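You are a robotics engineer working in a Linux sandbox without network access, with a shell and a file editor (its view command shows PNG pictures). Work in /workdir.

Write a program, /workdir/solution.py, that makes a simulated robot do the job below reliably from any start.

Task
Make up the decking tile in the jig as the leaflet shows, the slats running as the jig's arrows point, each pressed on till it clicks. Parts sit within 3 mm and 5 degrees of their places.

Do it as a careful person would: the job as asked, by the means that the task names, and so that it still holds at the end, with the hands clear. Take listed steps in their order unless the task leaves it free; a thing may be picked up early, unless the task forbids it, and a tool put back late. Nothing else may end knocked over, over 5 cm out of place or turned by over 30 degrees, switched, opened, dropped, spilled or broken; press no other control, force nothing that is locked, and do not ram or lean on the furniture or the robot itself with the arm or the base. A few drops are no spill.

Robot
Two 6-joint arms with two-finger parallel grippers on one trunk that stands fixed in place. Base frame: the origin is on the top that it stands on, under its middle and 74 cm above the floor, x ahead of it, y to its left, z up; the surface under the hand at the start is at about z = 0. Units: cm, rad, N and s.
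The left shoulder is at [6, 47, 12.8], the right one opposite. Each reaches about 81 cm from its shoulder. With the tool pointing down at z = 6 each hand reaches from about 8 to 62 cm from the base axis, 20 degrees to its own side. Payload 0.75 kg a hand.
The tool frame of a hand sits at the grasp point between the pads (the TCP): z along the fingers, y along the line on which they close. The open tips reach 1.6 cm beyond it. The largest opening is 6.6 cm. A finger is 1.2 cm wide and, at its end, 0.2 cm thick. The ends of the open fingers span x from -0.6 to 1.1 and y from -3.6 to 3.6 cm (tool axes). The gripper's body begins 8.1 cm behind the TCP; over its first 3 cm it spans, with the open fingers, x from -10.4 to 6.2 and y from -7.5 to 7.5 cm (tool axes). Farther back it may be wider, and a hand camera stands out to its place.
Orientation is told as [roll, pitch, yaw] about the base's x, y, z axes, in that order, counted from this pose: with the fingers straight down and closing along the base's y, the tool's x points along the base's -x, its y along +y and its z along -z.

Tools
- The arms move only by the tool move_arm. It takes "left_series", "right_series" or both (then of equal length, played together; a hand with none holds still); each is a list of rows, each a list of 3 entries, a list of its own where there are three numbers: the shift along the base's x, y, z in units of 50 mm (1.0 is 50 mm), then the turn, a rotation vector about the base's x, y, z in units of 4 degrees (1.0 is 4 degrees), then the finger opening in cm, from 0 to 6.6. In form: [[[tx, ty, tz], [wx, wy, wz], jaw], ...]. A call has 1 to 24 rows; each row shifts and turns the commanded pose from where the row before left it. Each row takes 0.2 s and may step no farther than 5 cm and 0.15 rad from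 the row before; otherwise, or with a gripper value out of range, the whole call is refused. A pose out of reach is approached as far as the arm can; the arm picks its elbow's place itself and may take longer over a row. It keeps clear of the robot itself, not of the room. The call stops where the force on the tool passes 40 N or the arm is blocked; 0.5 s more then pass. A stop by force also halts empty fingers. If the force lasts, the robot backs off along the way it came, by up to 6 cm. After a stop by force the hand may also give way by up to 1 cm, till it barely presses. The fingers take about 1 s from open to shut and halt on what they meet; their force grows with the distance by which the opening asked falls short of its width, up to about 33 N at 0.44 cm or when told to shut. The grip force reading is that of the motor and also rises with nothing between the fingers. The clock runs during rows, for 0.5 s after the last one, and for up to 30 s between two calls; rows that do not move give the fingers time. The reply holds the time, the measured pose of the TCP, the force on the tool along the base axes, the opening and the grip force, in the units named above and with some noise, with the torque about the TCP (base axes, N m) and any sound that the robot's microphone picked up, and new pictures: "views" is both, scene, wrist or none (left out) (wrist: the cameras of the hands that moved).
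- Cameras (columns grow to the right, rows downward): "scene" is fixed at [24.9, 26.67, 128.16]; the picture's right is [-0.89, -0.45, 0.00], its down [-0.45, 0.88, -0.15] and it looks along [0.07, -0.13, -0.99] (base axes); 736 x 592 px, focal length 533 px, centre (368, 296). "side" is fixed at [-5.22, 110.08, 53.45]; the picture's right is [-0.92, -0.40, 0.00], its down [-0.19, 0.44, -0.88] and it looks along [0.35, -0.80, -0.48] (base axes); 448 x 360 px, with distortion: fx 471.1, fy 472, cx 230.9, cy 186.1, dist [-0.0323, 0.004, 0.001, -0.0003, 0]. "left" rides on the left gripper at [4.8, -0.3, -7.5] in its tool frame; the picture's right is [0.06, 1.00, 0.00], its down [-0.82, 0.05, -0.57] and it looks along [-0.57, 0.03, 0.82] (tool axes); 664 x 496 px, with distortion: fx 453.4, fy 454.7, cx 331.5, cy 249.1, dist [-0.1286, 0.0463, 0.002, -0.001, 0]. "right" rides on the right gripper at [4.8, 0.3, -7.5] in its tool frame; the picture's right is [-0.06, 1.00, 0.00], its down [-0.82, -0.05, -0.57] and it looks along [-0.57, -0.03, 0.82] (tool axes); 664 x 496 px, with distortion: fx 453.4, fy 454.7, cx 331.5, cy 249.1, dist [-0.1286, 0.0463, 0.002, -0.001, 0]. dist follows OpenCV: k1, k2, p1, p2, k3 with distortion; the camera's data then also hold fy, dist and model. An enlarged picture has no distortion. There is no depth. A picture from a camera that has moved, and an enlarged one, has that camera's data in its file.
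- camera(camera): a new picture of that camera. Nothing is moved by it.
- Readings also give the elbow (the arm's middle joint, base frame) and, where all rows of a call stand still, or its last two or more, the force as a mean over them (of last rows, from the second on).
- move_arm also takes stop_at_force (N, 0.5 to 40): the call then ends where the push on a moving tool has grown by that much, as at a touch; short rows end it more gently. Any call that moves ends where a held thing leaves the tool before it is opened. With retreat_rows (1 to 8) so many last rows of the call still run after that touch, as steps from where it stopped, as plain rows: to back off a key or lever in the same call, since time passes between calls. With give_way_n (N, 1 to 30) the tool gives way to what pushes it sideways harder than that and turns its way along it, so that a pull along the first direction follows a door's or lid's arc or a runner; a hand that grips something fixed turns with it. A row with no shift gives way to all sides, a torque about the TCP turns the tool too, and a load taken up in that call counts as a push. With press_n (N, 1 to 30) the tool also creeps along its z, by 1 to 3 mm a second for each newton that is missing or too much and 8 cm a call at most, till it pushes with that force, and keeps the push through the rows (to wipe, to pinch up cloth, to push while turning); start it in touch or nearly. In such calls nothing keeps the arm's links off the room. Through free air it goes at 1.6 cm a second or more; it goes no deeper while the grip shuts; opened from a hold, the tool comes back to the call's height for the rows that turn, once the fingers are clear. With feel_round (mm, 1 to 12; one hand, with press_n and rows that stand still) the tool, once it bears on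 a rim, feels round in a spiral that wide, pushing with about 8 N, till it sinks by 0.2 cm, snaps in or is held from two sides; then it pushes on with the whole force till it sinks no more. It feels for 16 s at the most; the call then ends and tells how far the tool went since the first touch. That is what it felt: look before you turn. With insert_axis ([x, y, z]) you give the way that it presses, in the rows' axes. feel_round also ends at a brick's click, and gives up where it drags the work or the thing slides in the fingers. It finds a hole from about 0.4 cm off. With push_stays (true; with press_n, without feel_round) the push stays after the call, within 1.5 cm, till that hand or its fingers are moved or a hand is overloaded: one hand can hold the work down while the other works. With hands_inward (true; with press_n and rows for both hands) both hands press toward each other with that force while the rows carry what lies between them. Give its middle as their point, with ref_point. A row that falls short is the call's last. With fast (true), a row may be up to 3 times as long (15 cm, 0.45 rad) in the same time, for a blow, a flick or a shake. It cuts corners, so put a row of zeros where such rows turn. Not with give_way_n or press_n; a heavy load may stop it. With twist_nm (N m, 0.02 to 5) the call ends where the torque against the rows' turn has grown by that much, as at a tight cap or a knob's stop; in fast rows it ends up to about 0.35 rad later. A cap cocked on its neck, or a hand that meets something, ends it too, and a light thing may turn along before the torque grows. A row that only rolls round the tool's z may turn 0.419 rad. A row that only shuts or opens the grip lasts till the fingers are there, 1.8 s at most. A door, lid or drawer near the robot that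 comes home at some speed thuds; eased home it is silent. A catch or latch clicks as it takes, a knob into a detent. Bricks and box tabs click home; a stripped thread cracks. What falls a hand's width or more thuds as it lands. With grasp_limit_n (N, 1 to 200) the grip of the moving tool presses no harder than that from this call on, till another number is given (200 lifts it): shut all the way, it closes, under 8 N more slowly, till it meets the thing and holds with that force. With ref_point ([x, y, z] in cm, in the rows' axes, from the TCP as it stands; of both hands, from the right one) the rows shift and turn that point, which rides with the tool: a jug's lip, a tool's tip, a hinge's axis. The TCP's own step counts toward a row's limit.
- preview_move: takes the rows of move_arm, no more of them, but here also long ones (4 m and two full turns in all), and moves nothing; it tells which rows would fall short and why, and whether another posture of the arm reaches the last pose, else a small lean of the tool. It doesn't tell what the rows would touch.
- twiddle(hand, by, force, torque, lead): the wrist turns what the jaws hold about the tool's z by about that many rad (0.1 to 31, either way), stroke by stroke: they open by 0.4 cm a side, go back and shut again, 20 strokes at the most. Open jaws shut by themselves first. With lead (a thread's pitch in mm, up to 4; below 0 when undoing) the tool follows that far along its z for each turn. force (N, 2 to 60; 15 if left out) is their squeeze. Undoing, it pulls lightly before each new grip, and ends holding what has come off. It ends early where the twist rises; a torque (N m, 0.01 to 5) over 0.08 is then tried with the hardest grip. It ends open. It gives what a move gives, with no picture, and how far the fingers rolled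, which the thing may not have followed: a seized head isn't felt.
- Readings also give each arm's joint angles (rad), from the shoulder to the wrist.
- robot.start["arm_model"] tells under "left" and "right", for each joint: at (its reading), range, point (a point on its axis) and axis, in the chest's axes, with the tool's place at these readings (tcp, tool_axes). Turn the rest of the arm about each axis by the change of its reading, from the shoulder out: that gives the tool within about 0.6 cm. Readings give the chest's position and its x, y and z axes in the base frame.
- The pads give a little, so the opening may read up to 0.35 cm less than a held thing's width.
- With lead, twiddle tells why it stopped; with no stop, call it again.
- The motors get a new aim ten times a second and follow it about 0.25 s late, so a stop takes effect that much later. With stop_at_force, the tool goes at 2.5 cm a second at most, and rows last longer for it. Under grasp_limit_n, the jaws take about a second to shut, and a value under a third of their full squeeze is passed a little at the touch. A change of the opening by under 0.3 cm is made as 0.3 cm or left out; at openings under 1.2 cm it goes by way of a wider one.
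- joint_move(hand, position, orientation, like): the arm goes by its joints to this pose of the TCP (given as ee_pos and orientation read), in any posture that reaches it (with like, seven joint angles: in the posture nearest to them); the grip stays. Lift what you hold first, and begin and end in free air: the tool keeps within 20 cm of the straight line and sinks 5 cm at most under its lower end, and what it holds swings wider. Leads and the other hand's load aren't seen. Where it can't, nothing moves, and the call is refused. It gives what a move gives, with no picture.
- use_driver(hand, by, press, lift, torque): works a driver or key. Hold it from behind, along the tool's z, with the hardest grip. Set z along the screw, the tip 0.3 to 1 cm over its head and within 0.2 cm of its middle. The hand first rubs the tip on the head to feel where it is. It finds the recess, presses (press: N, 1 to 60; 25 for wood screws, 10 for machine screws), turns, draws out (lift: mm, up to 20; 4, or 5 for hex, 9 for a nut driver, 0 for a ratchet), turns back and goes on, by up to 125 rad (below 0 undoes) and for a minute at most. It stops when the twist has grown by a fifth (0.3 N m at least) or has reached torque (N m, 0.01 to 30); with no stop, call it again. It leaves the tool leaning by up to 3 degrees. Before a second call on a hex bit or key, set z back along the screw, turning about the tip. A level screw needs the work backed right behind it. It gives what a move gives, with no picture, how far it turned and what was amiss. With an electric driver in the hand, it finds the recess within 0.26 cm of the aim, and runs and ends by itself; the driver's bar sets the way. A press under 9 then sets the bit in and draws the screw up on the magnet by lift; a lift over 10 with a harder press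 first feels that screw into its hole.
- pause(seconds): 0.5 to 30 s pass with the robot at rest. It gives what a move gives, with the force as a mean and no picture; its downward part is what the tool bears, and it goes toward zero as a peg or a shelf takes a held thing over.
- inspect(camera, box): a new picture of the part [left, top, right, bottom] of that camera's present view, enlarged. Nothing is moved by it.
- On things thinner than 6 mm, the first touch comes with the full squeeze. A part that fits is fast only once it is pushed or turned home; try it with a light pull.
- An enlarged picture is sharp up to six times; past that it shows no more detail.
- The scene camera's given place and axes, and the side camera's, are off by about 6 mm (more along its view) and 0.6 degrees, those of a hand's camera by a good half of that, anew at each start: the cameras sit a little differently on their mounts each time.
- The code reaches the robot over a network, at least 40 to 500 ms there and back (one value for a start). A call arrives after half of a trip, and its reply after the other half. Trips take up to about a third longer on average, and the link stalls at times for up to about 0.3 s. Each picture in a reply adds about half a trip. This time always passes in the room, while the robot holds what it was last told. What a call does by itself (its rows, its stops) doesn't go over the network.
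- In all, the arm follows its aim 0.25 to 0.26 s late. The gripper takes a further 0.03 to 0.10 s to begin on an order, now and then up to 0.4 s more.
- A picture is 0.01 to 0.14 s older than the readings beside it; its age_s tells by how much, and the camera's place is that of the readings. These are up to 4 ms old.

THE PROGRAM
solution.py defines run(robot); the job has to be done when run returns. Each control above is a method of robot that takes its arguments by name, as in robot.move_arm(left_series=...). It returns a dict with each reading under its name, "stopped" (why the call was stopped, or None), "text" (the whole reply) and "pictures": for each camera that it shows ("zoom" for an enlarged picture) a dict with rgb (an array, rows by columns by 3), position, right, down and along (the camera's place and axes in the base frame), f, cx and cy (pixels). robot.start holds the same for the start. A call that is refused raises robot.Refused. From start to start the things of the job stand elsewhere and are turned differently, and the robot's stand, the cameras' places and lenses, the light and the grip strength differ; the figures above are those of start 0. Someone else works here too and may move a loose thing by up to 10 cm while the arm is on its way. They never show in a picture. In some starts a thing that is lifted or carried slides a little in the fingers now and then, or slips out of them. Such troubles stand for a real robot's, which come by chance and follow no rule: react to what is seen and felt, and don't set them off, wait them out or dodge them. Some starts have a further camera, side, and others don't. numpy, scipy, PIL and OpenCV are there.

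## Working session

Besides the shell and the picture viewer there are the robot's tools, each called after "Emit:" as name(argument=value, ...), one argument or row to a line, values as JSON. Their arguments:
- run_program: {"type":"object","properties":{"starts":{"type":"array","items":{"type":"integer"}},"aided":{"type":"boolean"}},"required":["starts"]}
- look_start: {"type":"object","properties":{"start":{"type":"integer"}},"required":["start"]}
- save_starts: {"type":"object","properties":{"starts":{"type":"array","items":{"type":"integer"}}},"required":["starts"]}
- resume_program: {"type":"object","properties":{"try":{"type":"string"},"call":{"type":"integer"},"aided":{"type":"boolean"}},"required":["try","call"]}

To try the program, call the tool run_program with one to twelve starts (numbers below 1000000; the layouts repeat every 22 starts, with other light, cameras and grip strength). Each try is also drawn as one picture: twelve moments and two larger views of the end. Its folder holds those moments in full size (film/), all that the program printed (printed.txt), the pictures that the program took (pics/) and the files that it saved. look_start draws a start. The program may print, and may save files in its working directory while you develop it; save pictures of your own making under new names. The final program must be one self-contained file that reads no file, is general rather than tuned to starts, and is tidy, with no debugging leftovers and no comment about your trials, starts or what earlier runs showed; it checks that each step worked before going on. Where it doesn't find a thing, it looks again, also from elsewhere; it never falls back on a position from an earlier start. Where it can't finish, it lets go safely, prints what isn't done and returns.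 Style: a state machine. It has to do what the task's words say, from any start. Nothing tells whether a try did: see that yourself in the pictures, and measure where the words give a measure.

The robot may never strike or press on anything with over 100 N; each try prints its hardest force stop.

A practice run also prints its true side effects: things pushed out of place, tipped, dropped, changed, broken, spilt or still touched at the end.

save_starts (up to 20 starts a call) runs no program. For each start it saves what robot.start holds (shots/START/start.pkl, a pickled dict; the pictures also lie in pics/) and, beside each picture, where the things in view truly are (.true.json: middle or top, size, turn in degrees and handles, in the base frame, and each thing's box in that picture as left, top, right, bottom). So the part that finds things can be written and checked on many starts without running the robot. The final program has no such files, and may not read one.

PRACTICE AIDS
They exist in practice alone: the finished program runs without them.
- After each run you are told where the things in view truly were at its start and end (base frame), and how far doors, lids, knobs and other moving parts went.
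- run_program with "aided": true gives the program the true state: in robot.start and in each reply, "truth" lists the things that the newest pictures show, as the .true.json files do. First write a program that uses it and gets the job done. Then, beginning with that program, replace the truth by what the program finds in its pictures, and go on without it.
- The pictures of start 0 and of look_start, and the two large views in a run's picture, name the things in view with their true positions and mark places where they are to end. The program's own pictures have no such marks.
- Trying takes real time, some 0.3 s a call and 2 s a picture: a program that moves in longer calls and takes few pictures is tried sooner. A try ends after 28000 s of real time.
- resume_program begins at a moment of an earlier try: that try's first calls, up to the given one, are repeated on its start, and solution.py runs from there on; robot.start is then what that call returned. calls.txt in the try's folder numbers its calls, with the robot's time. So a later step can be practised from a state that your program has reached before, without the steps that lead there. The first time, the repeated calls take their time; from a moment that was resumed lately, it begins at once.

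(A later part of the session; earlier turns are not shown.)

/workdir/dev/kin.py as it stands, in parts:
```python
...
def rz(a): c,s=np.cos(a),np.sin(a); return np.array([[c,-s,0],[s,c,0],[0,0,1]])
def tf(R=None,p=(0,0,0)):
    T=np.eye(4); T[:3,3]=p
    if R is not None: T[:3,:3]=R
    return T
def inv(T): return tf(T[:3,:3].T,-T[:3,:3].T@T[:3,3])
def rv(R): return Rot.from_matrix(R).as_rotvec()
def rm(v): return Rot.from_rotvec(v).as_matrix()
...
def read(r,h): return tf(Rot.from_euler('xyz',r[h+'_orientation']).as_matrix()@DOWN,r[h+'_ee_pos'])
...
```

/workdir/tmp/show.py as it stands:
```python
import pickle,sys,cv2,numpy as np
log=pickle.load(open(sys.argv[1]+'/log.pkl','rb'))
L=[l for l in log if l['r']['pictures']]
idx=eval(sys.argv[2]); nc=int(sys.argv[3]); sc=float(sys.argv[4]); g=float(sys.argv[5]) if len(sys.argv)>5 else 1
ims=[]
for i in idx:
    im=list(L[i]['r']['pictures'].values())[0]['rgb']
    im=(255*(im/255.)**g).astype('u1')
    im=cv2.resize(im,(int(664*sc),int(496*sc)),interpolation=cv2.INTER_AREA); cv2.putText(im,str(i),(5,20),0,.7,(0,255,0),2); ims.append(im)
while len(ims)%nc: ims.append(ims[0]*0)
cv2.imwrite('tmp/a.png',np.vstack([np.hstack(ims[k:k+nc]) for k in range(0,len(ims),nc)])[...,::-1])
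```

View /workdir/tmp/a.png

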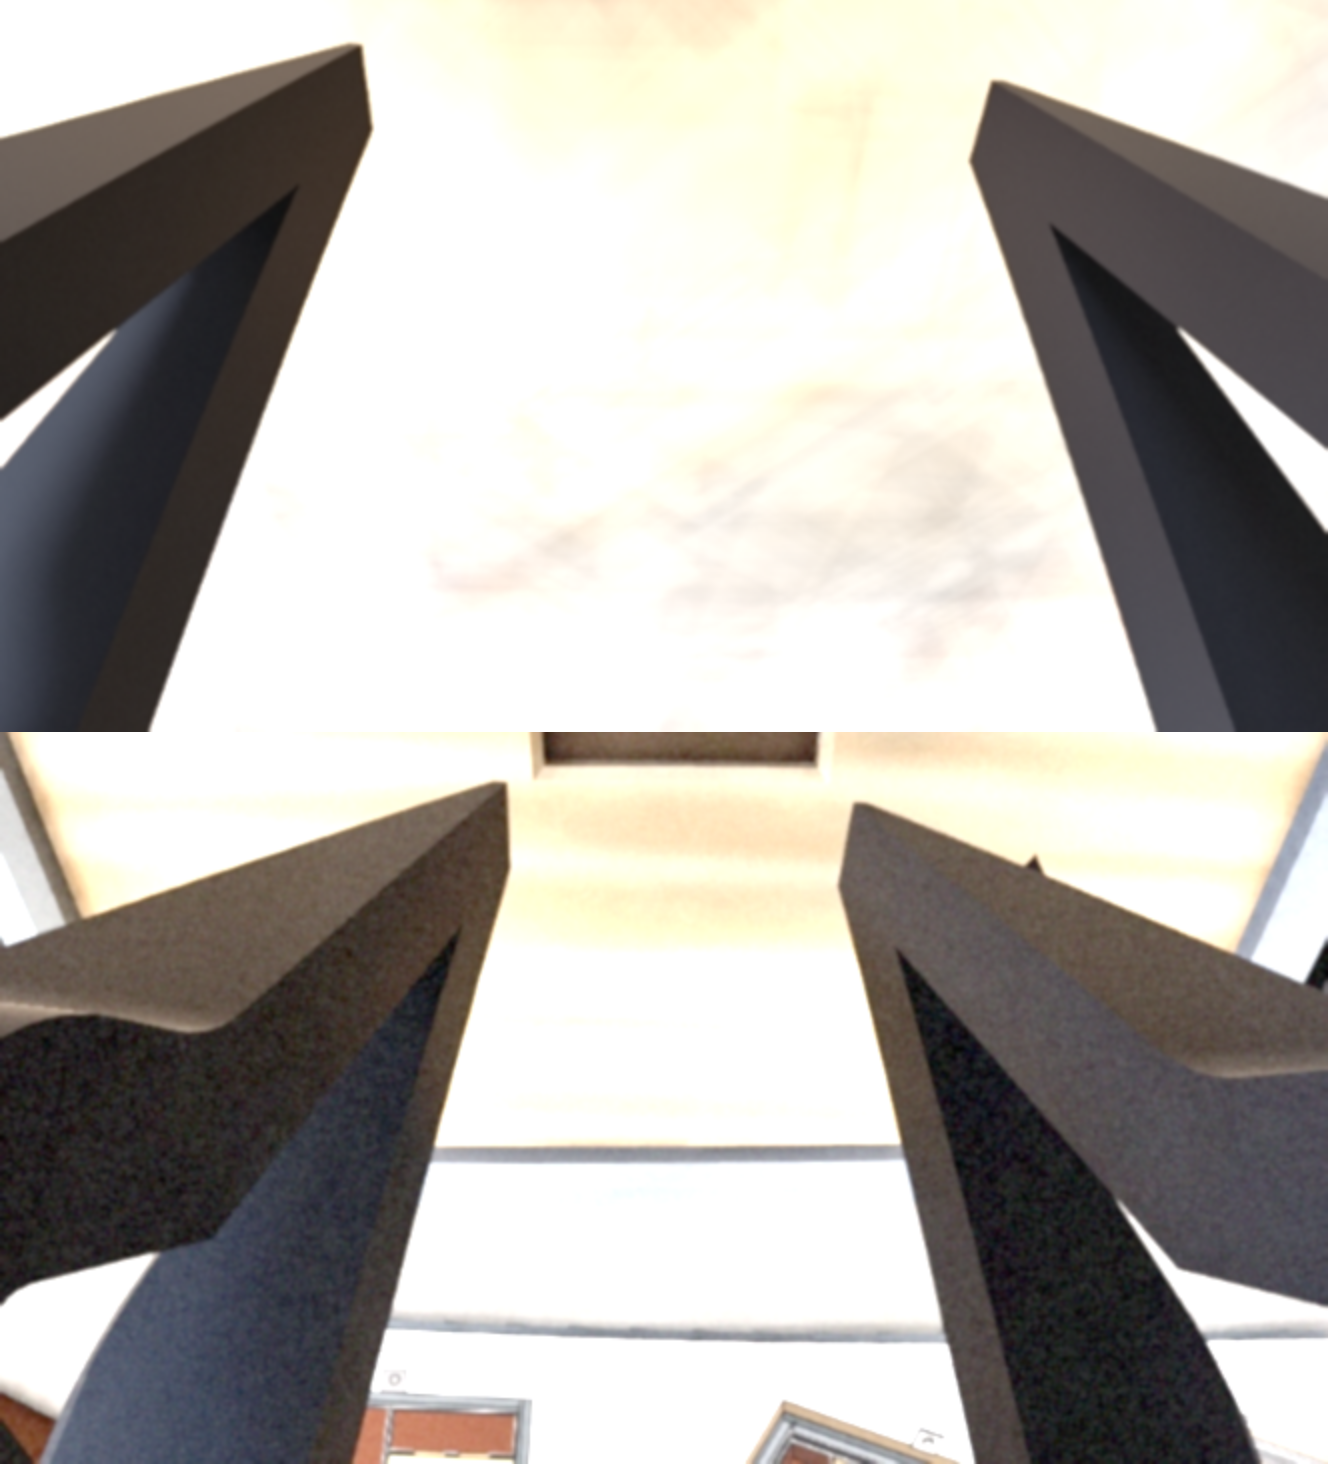

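```bash
cd /workdir; cat > tmp/fing.py <<'E'
import sys; sys.path.insert(0,'dev')
from kin import *
import pickle,cv2
from scipy.optimize import least_squares
np.set_printoptions(precision=3,suppress=True,linewidth=200)
log=pickle.load(open('runs/006_start0/log.pkl','rb'))
Ms=[]
for l in log:
    if 'left' in l['r']['pictures']:
        p=l['r']['pictures']['left']; C=tf(np.array([p['right'],p['down'],p['along']]).T,p['position'])
        M=inv(read(l['r'],'left'))@C; Ms.append(M)
M=np.mean(Ms,0); print(M, np.std(Ms,0).max())
K=np.array([[453.4,0,331.5],[0,454.7,249.1],[0,0,1]]);D=np.array(p['dist'],float)
def ray(u):
    n=cv2.undistortPointsIter(np.array([[u]],float),K,D,None,None,(3,50,1e-9))[0,0]; d=M[:3,:3]@[n[0],n[1],1]; return d/np.linalg.norm(d)
obs=[(6.61,-1,dict(A=(180.5,153),B=(186.5,194),o=(0,199),i=(0,250.5),l=(74.5,495.5))),(6.61,1,dict(A=(496,171),B=(485,210.5),o=(664,229),i=(664,270.5),l=(578.5,495.5))),
(3.6,-1,dict(A=(253.5,156),B=(255.5,198),o=(0,238),i=(110,278),l=(182.5,495.5))),(3.6,1,dict(A=(427,165.5),B=(419,207),o=(664,261),i=(590,299),l=(486,495.5))),
(0,-1,dict(A=(340,160),o=(132,263))),(0,1,dict(A=(340,160),o=(578,286)))]
def res(x):
    c=M[:3,3]+x[:3]; hw,y0,ox,oy,ix,iy,lx,ly=x[3:]; r=[]
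    for w,s,o in obs:
        P=lambda a,b,z: np.array([a,s*(w/2+y0+b),z])-c
        for k,u in o.items():
            d=ray(u)
            if k in 'AB':
                v=P(hw if k=='A' else -hw,0,1.6); r+=list(np.cross(v/np.linalg.norm(v),d))
            else:
                a,b={'o':(P(hw,.15,1.6),P(hw+ox,.15+oy,.6)),'i':(P(hw,0,1.6),P(hw+ix,iy,.6)),'l':(P(-hw,0,1.6),P(-hw-lx,ly,.6))}[k]
                n=np.cross(a,b); r.append(n@d/np.linalg.norm(n))
    return np.array(r)*453
s=least_squares(res,[0,0,0,.6,0,.2,.3,.2,0,.2,0]); print(s.x,np.abs(s.fun).max())
E
python3 tmp/fing.py
```

```text
[[ 0.059 -0.817 -0.574  4.795]
 [ 0.998  0.049  0.034 -0.332]
 [ 0.    -0.575  0.818 -7.508]
 [ 0.     0.     0.     1.   ]] 0.058187284020188475
[-0.466 -0.092  0.439  0.491  0.003  0.23   0.375  0.196  0.11   0.281  0.063] 3.0702056830681874
```

```bash
cd /workdir; python3 tmp/show.py runs/005_start0 "[9,11,14,19]" 2 1 1
```

```text
(no output)
```

View /workdir/tmp/a.png

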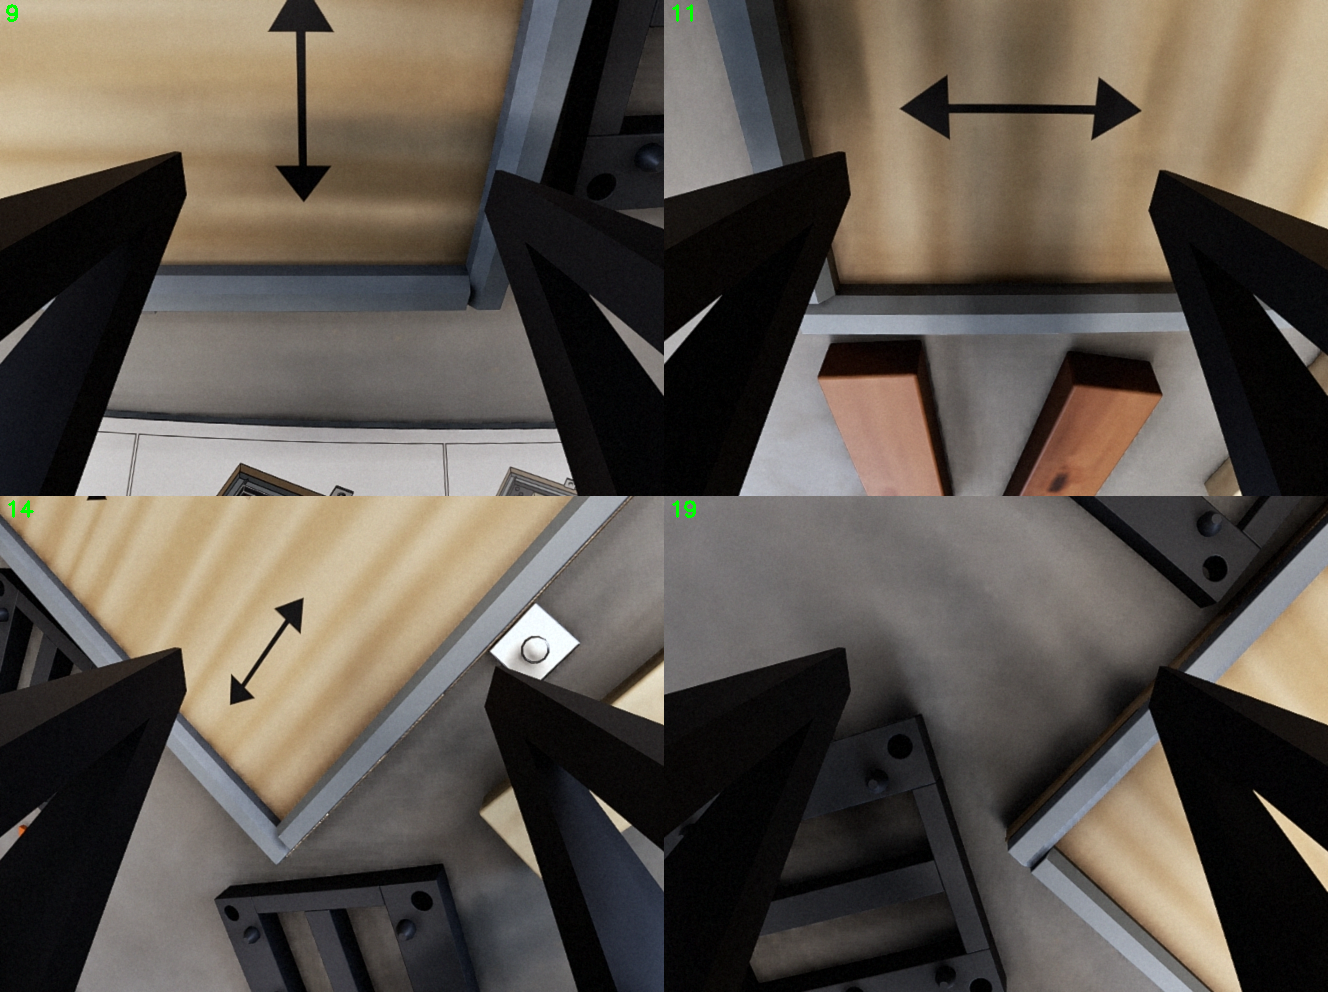

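```bash
cd /workdir; cat > dev/vis.py <<'E'
import cv2
from kin import *

def move_by(T,x):
    """T shifted by x[:3] and turned by x[3:], both in its own frame."""
    return T@tf(rm(x[3:]),x[:3])
def offset(A,B):
    D=inv(A)@B
    return np.r_[D[:3,3],rv(D[:3,:3])]
def apply(T,P): return np.asarray(P)@T[:3,:3].T+T[:3,3]

class View:
    def __init__(s,pic):
        s.rgb=pic['rgb']; s.h,s.w=s.rgb.shape[:2]
        s.f=np.array([pic['f'],pic.get('fy',pic['f'])]); s.c=np.array([pic['cx'],pic['cy']])
        s.dist=np.array(pic.get('dist',np.zeros(5)),float)
        s.pose=tf(Rot.from_matrix(np.array([pic['right'],pic['down'],pic['along']]).T).as_matrix(),pic['position'])
        s.tone=cv2.GaussianBlur(np.sqrt(s.rgb.astype(np.float32)+12),(0,0),.8)
    def project(s,P):
        n=P[...,:2]/np.maximum(P[...,2:],1e-3); n=np.clip(n,-1.5,1.5); x,y=n[...,0],n[...,1]; r=x*x+y*y
        k1,k2,p1,p2,k3=s.dist; g=1+r*(k1+r*(k2+r*k3))
        return np.stack([x*g+2*p1*x*y+p2*(r+2*x*x),y*g+p1*(r+2*y*y)+2*p2*x*y],-1)*s.f+s.c
    def rays(s,uv):
        K=np.array([[s.f[0],0,s.c[0]],[0,s.f[1],s.c[1]],[0,0,1]])
        n=cv2.undistortPoints(np.asarray(uv,float).reshape(-1,1,2),K,s.dist)[:,0]
        return np.c_[n,np.ones(len(n))]

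def box(x0,x1,y0,y1,z0,z1):
    return np.array([[1,0,0,x1],[-1,0,0,-x0],[0,1,0,y1],[0,-1,0,-y0],[0,0,1,z1],[0,0,-1,-z0]],float)
class Shape:
    def __init__(s,step=.3): s.step=step; s.P=np.zeros((0,3)); s.D=np.zeros((0,3)); s.E=np.zeros(0,int); s.solids=[]; s.n=0; s.counts=None; s.used=[]
    def line(s,a,b,trim=.12):
        a,b=np.array(a,float),np.array(b,float); L=np.linalg.norm(b-a); d=(b-a)/L
        n=max(1,int(round((L-2*trim)/s.step))) if s.counts is None else s.counts[s.n]
        s.used.append(n)
        t=trim+(np.arange(n)+.5)/n*(L-2*trim)
        s.add(a+t[:,None]*d,np.tile(d,(n,1)))
    def add(s,P,D):
        s.P=np.vstack([s.P,P]); s.D=np.vstack([s.D,D]); s.E=np.r_[s.E,np.full(len(P),s.n)]; s.n+=1
    def loop(s,pts,trim=.12):
        for a,b in zip(pts,pts[1:]+pts[:1]): s.line(a,b,trim)
    def rect(s,x0,x1,y0,y1,z): s.loop([(x0,y0,z),(x1,y0,z),(x1,y1,z),(x0,y1,z)])
    def circle(s,x,y,z,r,n=10):
        a=(np.arange(n)+.5)*2*np.pi/n; s.used.append(n)
        s.add(np.c_[x+r*np.cos(a),y+r*np.sin(a),np.full(n,z)],np.c_[-np.sin(a),np.cos(a),np.zeros(n)])

def hidden(P,solids):
    """Which points (camera frame) lie behind one of the convex solids (n,6,4; camera frame)."""
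    if not len(solids): return np.zeros(len(P),bool)
    den=np.einsum('skj,pj->psk',solids[...,:3].astype('f4'),P.astype('f4'),optimize=True); num=(solids[...,3]-.004).astype('f4')
    den[np.abs(den)<1e-9]=1e-9
    t=num/den
    t0=np.where(den<0,t,0).max(2); t1=np.where(den>0,t,1).min(2)
    return (t0<t1).any(1)
def carry(T,solids):
    n=solids[...,:3]@T[:3,:3].T
    return np.concatenate([n,(solids[...,3]+n@T[:3,3])[...,None]],-1)

def profiles(view,uv,nrm,R,along=3):
    """Strength of the colour step across each edge sample at offsets -R..R."""
    o=np.arange(-R-1,R+2,dtype='f4'); tan=np.c_[-nrm[:,1],nrm[:,0]]; acc=0
    ks=np.linspace(-along,along,5)
    for k in ks:
        g=((uv+k*tan)[:,None]+o[None,:,None]*nrm[:,None]).astype('f4')
        acc=acc+cv2.remap(view.tone,g[...,0],g[...,1],cv2.INTER_LINEAR,borderMode=cv2.BORDER_REPLICATE)
    d=(acc[:,2:]-acc[:,:-2])/len(ks)
    m=d.mean(2,keepdims=True)
    return np.sqrt((m[...,0]**2+2*((d-m)**2).mean(2)))

def jac(view,T,P,D):
    """Image place, edge normal, and the normal shift for a move of the body in its own frame."""
    Pc=apply(T,P); uv=view.project(Pc)
    G=np.stack([(view.project(Pc+T[:3,k]*1e-3)-uv)/1e-3 for k in range(3)],-1)
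    t=np.einsum('nik,nk->ni',G,D); ln=np.linalg.norm(t,axis=1)+1e-9; t=t/ln[:,None]; n=np.c_[t[:,1],-t[:,0]]
    a=np.einsum('ni,nik->nk',n,G)
    return uv,n,np.c_[a,np.cross(P,a)],ln
E
cat > tmp/cal.py <<'E'
import sys; sys.path.insert(0,'dev')
from vis import *
import pickle
from scipy.optimize import least_squares
from scipy.ndimage import gaussian_filter1d, maximum_filter1d
np.set_printoptions(precision=3,suppress=True,linewidth=200)
def fingers(w,grow=.25):
    S=[]
    for s in (-1,1):
        S.append(np.array([[0,0,1,1.6+grow],[0,0,-1,6],[1,0,.25,.6+.4+grow],[-1,0,.3,.6+.48+grow],[0,-s,-.05,-w/2-.08+grow],[0,s,.38,w/2+.2+.61+grow]]))
    return np.array(S)
def peaks(S,R,thr=.12):
    ok=(S[:,1:-1]>=S[:,:-2])&(S[:,1:-1]>S[:,2:])&(S[:,1:-1]>thr)
    a,b,c=S[:,:-2],S[:,1:-1],S[:,2:]
    pos=np.arange(-R+1,R)+.5*(a-c)/np.minimum(a-2*b+c,-1e-6)
    return np.where(ok,pos,999),np.where(ok,b,0)
def visible(v,T,sh,occ):
    Pc=apply(T,sh.P); uv=v.project(Pc)
    m=(Pc[:,2]>2)&(uv>4).all(1)&(uv<[v.w-5,v.h-5]).all(1)
    sol=np.concatenate([carry(T,np.array(sh.solids)),occ])
    m[m]=~hidden(Pc[m],sol); return m
def search(v,T,sh,occ,sig,R=40,seed=0):
    rng=np.random.default_rng(seed)
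    for R,blur,k in ((R,4,1),(14,1.5,.25)):
        m=visible(v,T,sh,occ); uv,n,J,ln=jac(v,T,sh.P[m],sh.D[m])
        S=np.tanh(profiles(v,uv,n,R)/.8)
        mu=np.zeros(6); C=sig*k*k
        for b in (blur,blur*.7,blur*.5,blur*.4):
            Sb=gaussian_filter1d(maximum_filter1d(S,int(b)|1,axis=1),b,axis=1)
            X=rng.multivariate_normal(mu,C,1500); X[0]=mu
            I=np.clip(np.rint(X@J.T).astype(int)+R,0,2*R)
            sc=Sb[np.arange(len(J)),I].sum(1); o=np.argsort(-sc)[:30]
            mu=X[o[0]]; C=np.cov((X[o]-mu).T)*.8+C*.03
        T=move_by(T,mu)
    return T
def assoc(v,T,sh,occ,sg):
    m=visible(v,T,sh,occ); uv,n,J,ln=jac(v,T,sh.P[m],sh.D[m]); R=8
    pos,st=peaks(profiles(v,uv,n,R),R)
    sc=np.tanh(st/.6)*np.exp(-.5*(pos/sg)**2); k=sc.argmax(1); i=np.arange(len(k))
    ok=sc[i,k]>.05
    return np.flatnonzero(m)[ok],(uv+n*pos[i,k][:,None])[ok],n[ok],J[ok],pos[i,k][ok],m
def refine(v,T,sh,occ):
    for sg in (4,3,2,1.5,1.5):
        idx,uv,n,J,d,m=assoc(v,T,sh,occ,sg); w=1/(1+(d/sg*2)**2)
        T=move_by(T,np.linalg.solve(J.T@(J*w[:,None])+np.diag([1,1,1,300,300,300]),J.T@(w*d)))
    return T,(np.abs(d)<1.5).sum()/m.sum()
def draw(v,T,sh,occ,g=.7):
    im=(255*(v.rgb/255.)**g).astype('u1'); m=visible(v,T,sh,occ)
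    for u in v.project(apply(T,sh.P[m])): cv2.circle(im,(int(u[0]*8),int(u[1]*8)),8,(0,255,0),-1,cv2.LINE_AA,3)
    return im
def camsig(T,v,st=.6,sr=.04):
    # prior: the camera turns about the TCP
    A=inv(T); p=apply(A,[0,0,9]); B=np.eye(6); B[:3,3:]=np.array([[0,-p[2],p[1]],[p[2],0,-p[0]],[-p[1],p[0],0]])
    return B@np.diag([st**2]*3+[sr**2]*3)@B.T
def bundle(make,p0,items,fixed=(),its=4):
    names=[k for k in p0 if k not in fixed]; p=dict(p0); counts=make(p,None).used
    for it in range(its):
        sh=make(p,counts); obs=[assoc(v,T,sh,occ,[4,3,2,1.5,1.5,1.5][it])[:3] for v,T,occ in items]
        for gn in range(4):
            sh=make(p,counts); dsh=[(make({**p,k:p[k]+1e-3},counts).P-sh.P)/1e-3 for k in names]
            nn=len(names); H=np.zeros((nn+6*len(items),)*2); g=np.zeros(len(H)); rs=[]
            for j,((v,T,occ),(idx,uv,n)) in enumerate(zip(items,obs)):
                u,n,J,ln=jac(v,T,sh.P[idx],sh.D[idx]); d=((uv-u)*n).sum(1); w=1/(1+(d/(1.5 if it<2 else .7))**2); rs+=list(d)
                A=np.c_[np.array([(x[idx]*J[:,:3]).sum(1) for x in dsh]).T,J]; I=np.r_[np.arange(nn),nn+6*j+np.arange(6)]
                H[np.ix_(I,I)]+=A.T@(A*w[:,None]); g[I]+=A.T@(w*d)
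            H+=np.eye(len(H))*1; x=np.linalg.solve(H,g)
            for k,d in zip(names,x): p[k]+=d
            for j,i in enumerate(items): i[1]=move_by(i[1],x[nn+6*j:nn+6*j+6])
        print(it,np.median(np.abs(rs)),{k:round(float(x),3) for k,x in p.items()})
    return p
def jig(p,counts):
    s=Shape(.5); s.counts=counts; a=p['a']
    s.rect(-a,a,-a,a,0)
    for k,z in (('a','h1'),('b','h2'),('c','h2')):
        r=p[k]
        for R in [rz(i*np.pi/2) for i in range(4)]: s.line(R@[r,-12,p[z]],R@[r,12,p[z]])
    for r,z in ((p['pt'],0),(p['pi'],-p['pc']),(p['pi'],-p['pd'])): s.rect(-r,r,-r,r,z)
    s.step=.25
    for i in range(4):
        R=rz(i*np.pi/2); c=p['ac']; L=p['al']; 
        for e in (-1,1):
            s.loop([R@[c+e*L,c,0],R@[c+e*(L-p['ah']),c+p['aw'],0],R@[c+e*(L-p['ah']),c-p['aw'],0]])
        B=tf(R)
        s.solids+=list(carry(B,np.array([box(a,p['c'],-13,13,-1,p['h1']),box(p['b'],p['c'],-13,13,0,p['h2']),box(p['pi'],13,-13,13,-1,-p['pc']),box(p['pt'],13,-13,13,-1,0)])))
    return s
def load(run,tags):
    out=[]
    for l in pickle.load(open(f'runs/{run}/log.pkl','rb')):
        if l['tag'] in tags and l['h'] in l['r']['pictures']:
            v=View(l['r']['pictures'][l['h']]); M=inv(read(l['r'],l['h']))@v.pose
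            M[:3,3]+=[-.466,-.092,.439]
            out.append((l,v,carry(inv(M),fingers(l['r'][l['h']+'_grip_width'])),M))
    return out
if __name__=='__main__':
    p=dict(a=12.6,b=13.1,c=13.7,h1=.4,h2=1.1,pt=2.8,pi=2.58,pc=.2,pd=.4,ac=6.25,al=2.7,ah=1.1,aw=.7)
    sh=jig(p,None); items=[]; ims=[]
    D=load('005_start0',['jig'])[:11]+load('006_start0',['jig','rnd'])[::3]
    for l,v,occ,M in D:
        T=inv(v.pose)@tf(None,(38,10,1.2))
        T=search(v,T,sh,occ,camsig(T,v)); T,q=refine(v,T,sh,occ); print(round(q,2),end=' ')
        ims.append(draw(v,T,sh,occ))
        if q>.35: items.append([v,T,occ])
    p=bundle(jig,p,items,fixed=['a'],its=5)
    sh=jig(p,None); ims=[cv2.resize(draw(v,T,sh,occ),None,fx=.75,fy=.75) for v,T,occ in items[:12:2]]
    cv2.imwrite('tmp/a.png',np.vstack([np.hstack(ims[:3]),np.hstack(ims[3:6])])[...,::-1])
E
time python3 tmp/cal.py
```

```text
0.72 0.57 0.55 0.58 0.54 0.62 0.58 0.61 0.53 0.52 0.53 0.61 0.63 0.66 0.56 0.59 0.53 0.57 0.54 0.59 0.54 0.55 0.6 0.62 0.58 0.53 0.52 0.64 0.59 0.63 0.57 0.54 0.55 0.55 0.61 0.54 0.52 0 0.26497886784403735 {'a': 12.6, 'b': 12.992, 'c': 13.762, 'h1': 0.556, 'h2': 1.005, 'pt': 2.767, 'pi': 2.58, 'pc': 0.274, 'pd': 0.29, 'ac': 6.248, 'al': 2.734, 'ah': 1.151, 'aw': 0.7}
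1 0.15978316844753088 {'a': 12.6, 'b': 13.0, 'c': 13.782, 'h1': 0.563, 'h2': 0.983, 'pt': 2.766, 'pi': 2.578, 'pc': 0.276, 'pd': 0.265, 'ac': 6.239, 'al': 2.79, 'ah': 1.214, 'aw': 0.69}
2 0.12334599244084113 {'a': 12.6, 'b': 13.001, 'c': 13.784, 'h1': 0.564, 'h2': 0.978, 'pt': 2.771, 'pi': 2.577, 'pc': 0.248, 'pd': 0.248, 'ac': 6.227, 'al': 2.855, 'ah': 1.267, 'aw': 0.644}
3 0.11286222246921884 {'a': 12.6, 'b': 13.002, 'c': 13.785, 'h1': 0.565, 'h2': 0.977, 'pt': 2.773, 'pi': 2.577, 'pc': 0.239, 'pd': 0.239, 'ac': 6.218, 'al': 2.997, 'ah': 1.41, 'aw': 0.58}
4 0.11015947489524651 {'a': 12.6, 'b': 13.002, 'c': 13.785, 'h1': 0.565, 'h2': 0.977, 'pt': 2.774, 'pi': 2.576, 'pc': 0.233, 'pd': 0.233, 'ac': 6.218, 'al': 3.144, 'ah': 1.557, 'aw': 0.536}
real	0m5.880s
user	0m8.009s
sys	0m0.623s
```

View /workdir/tmp/a.png

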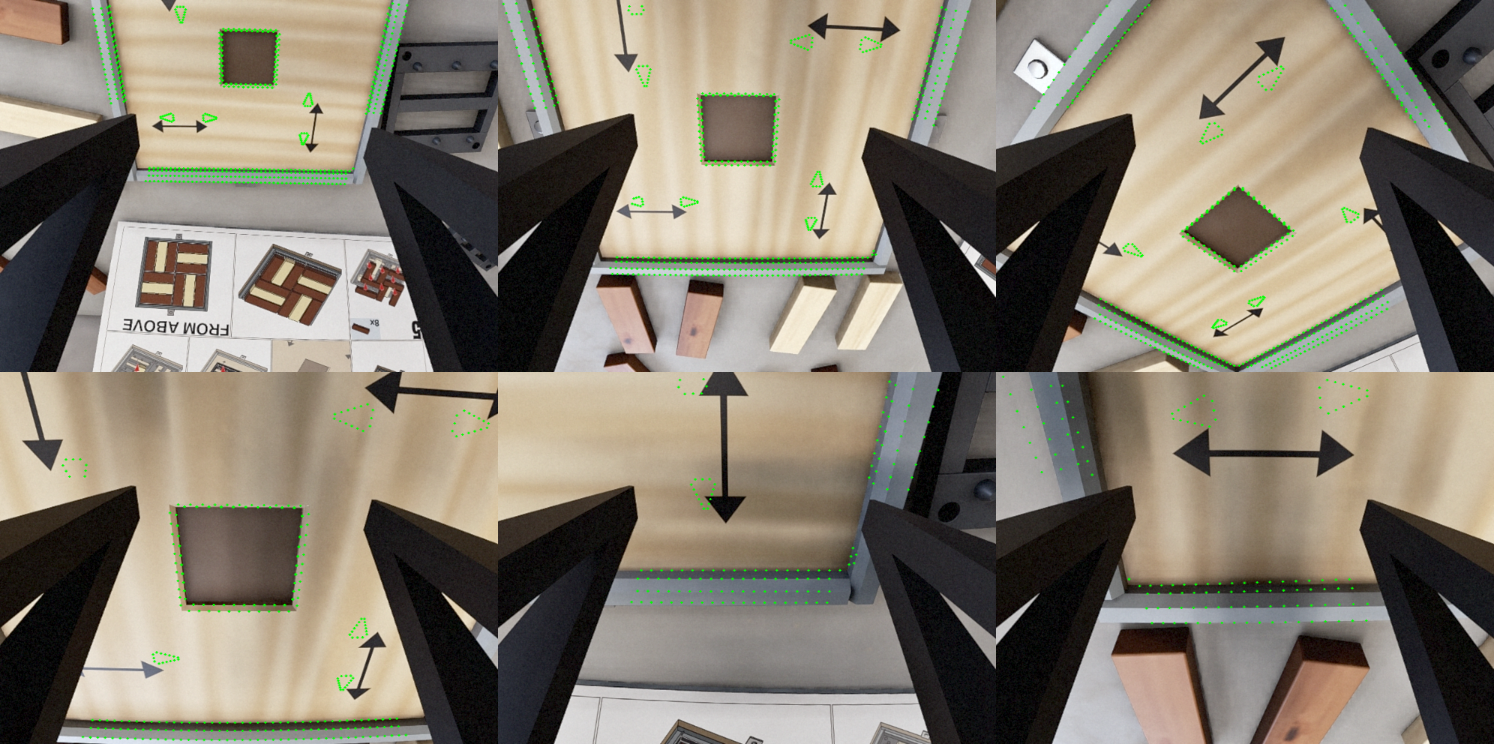

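```bash
cd /workdir; cat > tmp/cal2.py <<'E'
import sys; sys.path.insert(0,'tmp')
from cal import *
p=dict(a=12.6,b=13.0,c=13.79,h1=.57,h2=.98,pt=2.77,pi=2.58,pc=.2,pd=.35,ac=7.3,al=2.55,ah=1.05,aw=.7)
sh=jig(p,None); items=[]; Ls=[]
D=load('005_start0',['jig'])[:11]+load('006_start0',['jig','rnd'])
for l,v,occ,M in D:
    T=inv(v.pose)@tf(None,(38,10,1.2))
    T=search(v,T,sh,occ,camsig(T,v)); T,q=refine(v,T,sh,occ); print(round(q,2),end=' ')
    if q>.4: items.append([v,T,occ]); Ls.append((l,M))
p=bundle(jig,p,items,fixed=['a'],its=4)
pickle.dump([(dict(l,r={k:x for k,x in l['r'].items() if k!='pictures'}),M,i[1]) for (l,M),i in zip(Ls,items)],open('tmp/true0.pkl','wb'))
ims=[draw(v,T,jig(p,None),occ) for v,T,occ in items[4:5]]
def mat(p,counts):
    s=Shape(.3); s.counts=counts; a=p['a']; H=p['H']; r,c,b=p['r'],p['c'],p['b']
    for z in (0,H):
        s.rect(-a,a,-a,a,z); s.rect(b,r,-c,c,z); s.rect(-r,-b,-c,c,z)
    for i in (-1,1):
        for j in (-1,1): s.circle(i*p['hx'],j*p['hx'],H,p['hr'])
        for j in (-1,0,1): s.circle(i*p['px'],j*p['py'],p['pz'],p['pr'],6); s.solids.append(box(i*p['px']-.35,i*p['px']+.35,j*p['py']-.35,j*p['py']+.35,H,H+.5))
    s.solids+=[box(r,a,-a,a,0,H),box(-a,-r,-a,a,0,H),box(-a,a,c,a,0,H),box(-a,a,-a,-c,0,H),box(-b,b,-a,a,0,H)]
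    return s
p=dict(a=6.2,H=1.3,r=3.5,c=5.2,b=.7,hx=5.2,hr=.46,px=4.2,py=4.05,pz=2.2,pr=.2); sh=mat(p,None); items=[]
for l,v,occ,M in load('006_start0',['mat']):
    T=inv(v.pose)@tf(rz(np.radians(5)),(41.3,31.1,0))
    T=search(v,T,sh,occ,camsig(T,v)); T,q=refine(v,T,sh,occ); print(round(q,2),end=' '); items.append([v,T,occ])
p=bundle(mat,p,items,fixed=['a'],its=6)
ims+=[draw(v,T,mat(p,None),occ,.5) for v,T,occ in items[2:5]]
def joi(p,counts):
    s=Shape(.2); s.counts=counts; a=p['a']
    s.rect(-a,a,-a,a,0); s.rect(-a,a,-a,a,p['H']); s.solids.append(box(-a,a,-a,a,0,p['H']))
    for i in (-1,1):
        for j in (-1,1): s.circle(i*p['px'],j*p['px'],p['pz'],p['pr'],8)
    return s
p=dict(a=2.5,H=.35,px=1.02,pz=1.8,pr=.22); sh=joi(p,None); items=[]
for l,v,occ,M in load('006_start0',['joiner']):
    T=inv(v.pose)@tf(rz(np.radians(-63)),(36.5,43.6,0))
    T=search(v,T,sh,occ,camsig(T,v)); T,q=refine(v,T,sh,occ); print(round(q,2),end=' '); items.append([v,T,occ])
p=bundle(joi,p,items,fixed=['a'],its=5)
ims+=[draw(v,T,joi(p,None),occ,.8) for v,T,occ in items[::2]]
ims=[cv2.resize(i,None,fx=.75,fy=.75) for i in ims]
cv2.imwrite('tmp/a.png',np.vstack([np.hstack(ims[:3]),np.hstack(ims[3:6])])[...,::-1])
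E
time python3 tmp/cal2.py
```

```text
0.85 0.83 0.85 0.84 0.88 0.88 0.78 0.74 0.82 0.84 0.74 0.73 0.76 0.85 0.84 0.85 0.84 0.87 0.89 0.9 0.84 0.85 0.87 0.74 0.86 0.66 0.81 0.81 0.81 0.82 0.82 0.82 0.82 0.83 0.84 0.86 0.82 0.85 0.88 0.85 0.87 0.84 0.86 0.92 0.92 0.91 0.92 0.92 0.88 0.84 0.88 0.86 0.77 0.78 0.79 0.79 0.81 0.83 0.91 0.91 0.92 0.93 0.93 0.88 0.87 0.85 0.87 0.86 0.86 0.88 0.89 0.88 0.86 0.87 0.87 0.87 0.84 0.84 0.85 0.86 0.87 0.88 0.84 0.63 0.58 0.61 0.75 0.56 0 0.1684031815321736 {'a': 12.6, 'b': 12.997, 'c': 13.784, 'h1': 0.563, 'h2': 0.978, 'pt': 2.762, 'pi': 2.578, 'pc': 0.272, 'pd': 0.273, 'ac': 7.354, 'al': 2.854, 'ah': 1.231, 'aw': 0.617}
1 0.15844154868904292 {'a': 12.6, 'b': 12.997, 'c': 13.783, 'h1': 0.561, 'h2': 0.978, 'pt': 2.764, 'pi': 2.577, 'pc': 0.274, 'pd': 0.274, 'ac': 7.356, 'al': 2.946, 'ah': 1.282, 'aw': 0.631}
2 0.1310062952126928 {'a': 12.6, 'b': 13.001, 'c': 13.785, 'h1': 0.562, 'h2': 0.975, 'pt': 2.771, 'pi': 2.577, 'pc': 0.254, 'pd': 0.254, 'ac': 7.355, 'al': 3.029, 'ah': 1.354, 'aw': 0.614}
3 0.12426475398519539 {'a': 12.6, 'b': 13.001, 'c': 13.786, 'h1': 0.562, 'h2': 0.974, 'pt': 2.772, 'pi': 2.576, 'pc': 0.249, 'pd': 0.249, 'ac': 7.349, 'al': 3.062, 'ah': 1.381, 'aw': 0.608}
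0.87 0.59 0.74 0.78 0.64 0.63 0 0.6080532616467774 {'a': 6.2, 'H': 1.349, 'r': 3.562, 'c': 5.204, 'b': 0.685, 'hx': 5.282, 'hr': 0.454, 'px': 4.236, 'py': 4.076, 'pz': 2.217, 'pr': 0.179}
1 0.43003242501956596 {'a': 6.2, 'H': 1.382, 'r': 3.598, 'c': 5.208, 'b': 0.684, 'hx': 5.304, 'hr': 0.458, 'px': 4.237, 'py': 4.056, 'pz': 2.269, 'pr': 0.177}
2 0.30636188394843195 {'a': 6.2, 'H': 1.413, 'r': 3.612, 'c': 5.207, 'b': 0.685, 'hx': 5.307, 'hr': 0.465, 'px': 4.261, 'py': 4.05, 'pz': 2.272, 'pr': 0.17}
3 0.2580232602983078 {'a': 6.2, 'H': 1.435, 'r': 3.617, 'c': 5.211, 'b': 0.686, 'hx': 5.304, 'hr': 0.464, 'px': 4.274, 'py': 4.066, 'pz': 2.251, 'pr': 0.174}
4 0.25476899113866347 {'a': 6.2, 'H': 1.453, 'r': 3.62, 'c': 5.215, 'b': 0.686, 'hx': 5.305, 'hr': 0.465, 'px': 4.284, 'py': 4.081, 'pz': 2.232, 'pr': 0.171}
5 0.2577909773832156 {'a': 6.2, 'H': 1.457, 'r': 3.621, 'c': 5.215, 'b': 0.686, 'hx': 5.305, 'hr': 0.466, 'px': 4.291, 'py': 4.091, 'pz': 2.214, 'pr': 0.171}
0.78 0.89 0.82 0 0.15802751196583353 {'a': 2.5, 'H': 0.077, 'px': 0.975, 'pz': 1.48, 'pr': 0.221}
1 0.12519575670869884 {'a': 2.5, 'H': -0.011, 'px': 0.956, 'pz': 1.397, 'pr': 0.209}
2 0.10269555419662323 {'a': 2.5, 'H': -0.001, 'px': 0.953, 'pz': 1.404, 'pr': 0.205}
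3 0.10604430087365825 {'a': 2.5, 'H': -0.0, 'px': 0.953, 'pz': 1.404, 'pr': 0.205}
4 0.10607736507788408 {'a': 2.5, 'H': -0.0, 'px': 0.953, 'pz': 1.404, 'pr': 0.205}
real	0m9.500s
user	0m14.767s
sys	0m0.591s
```

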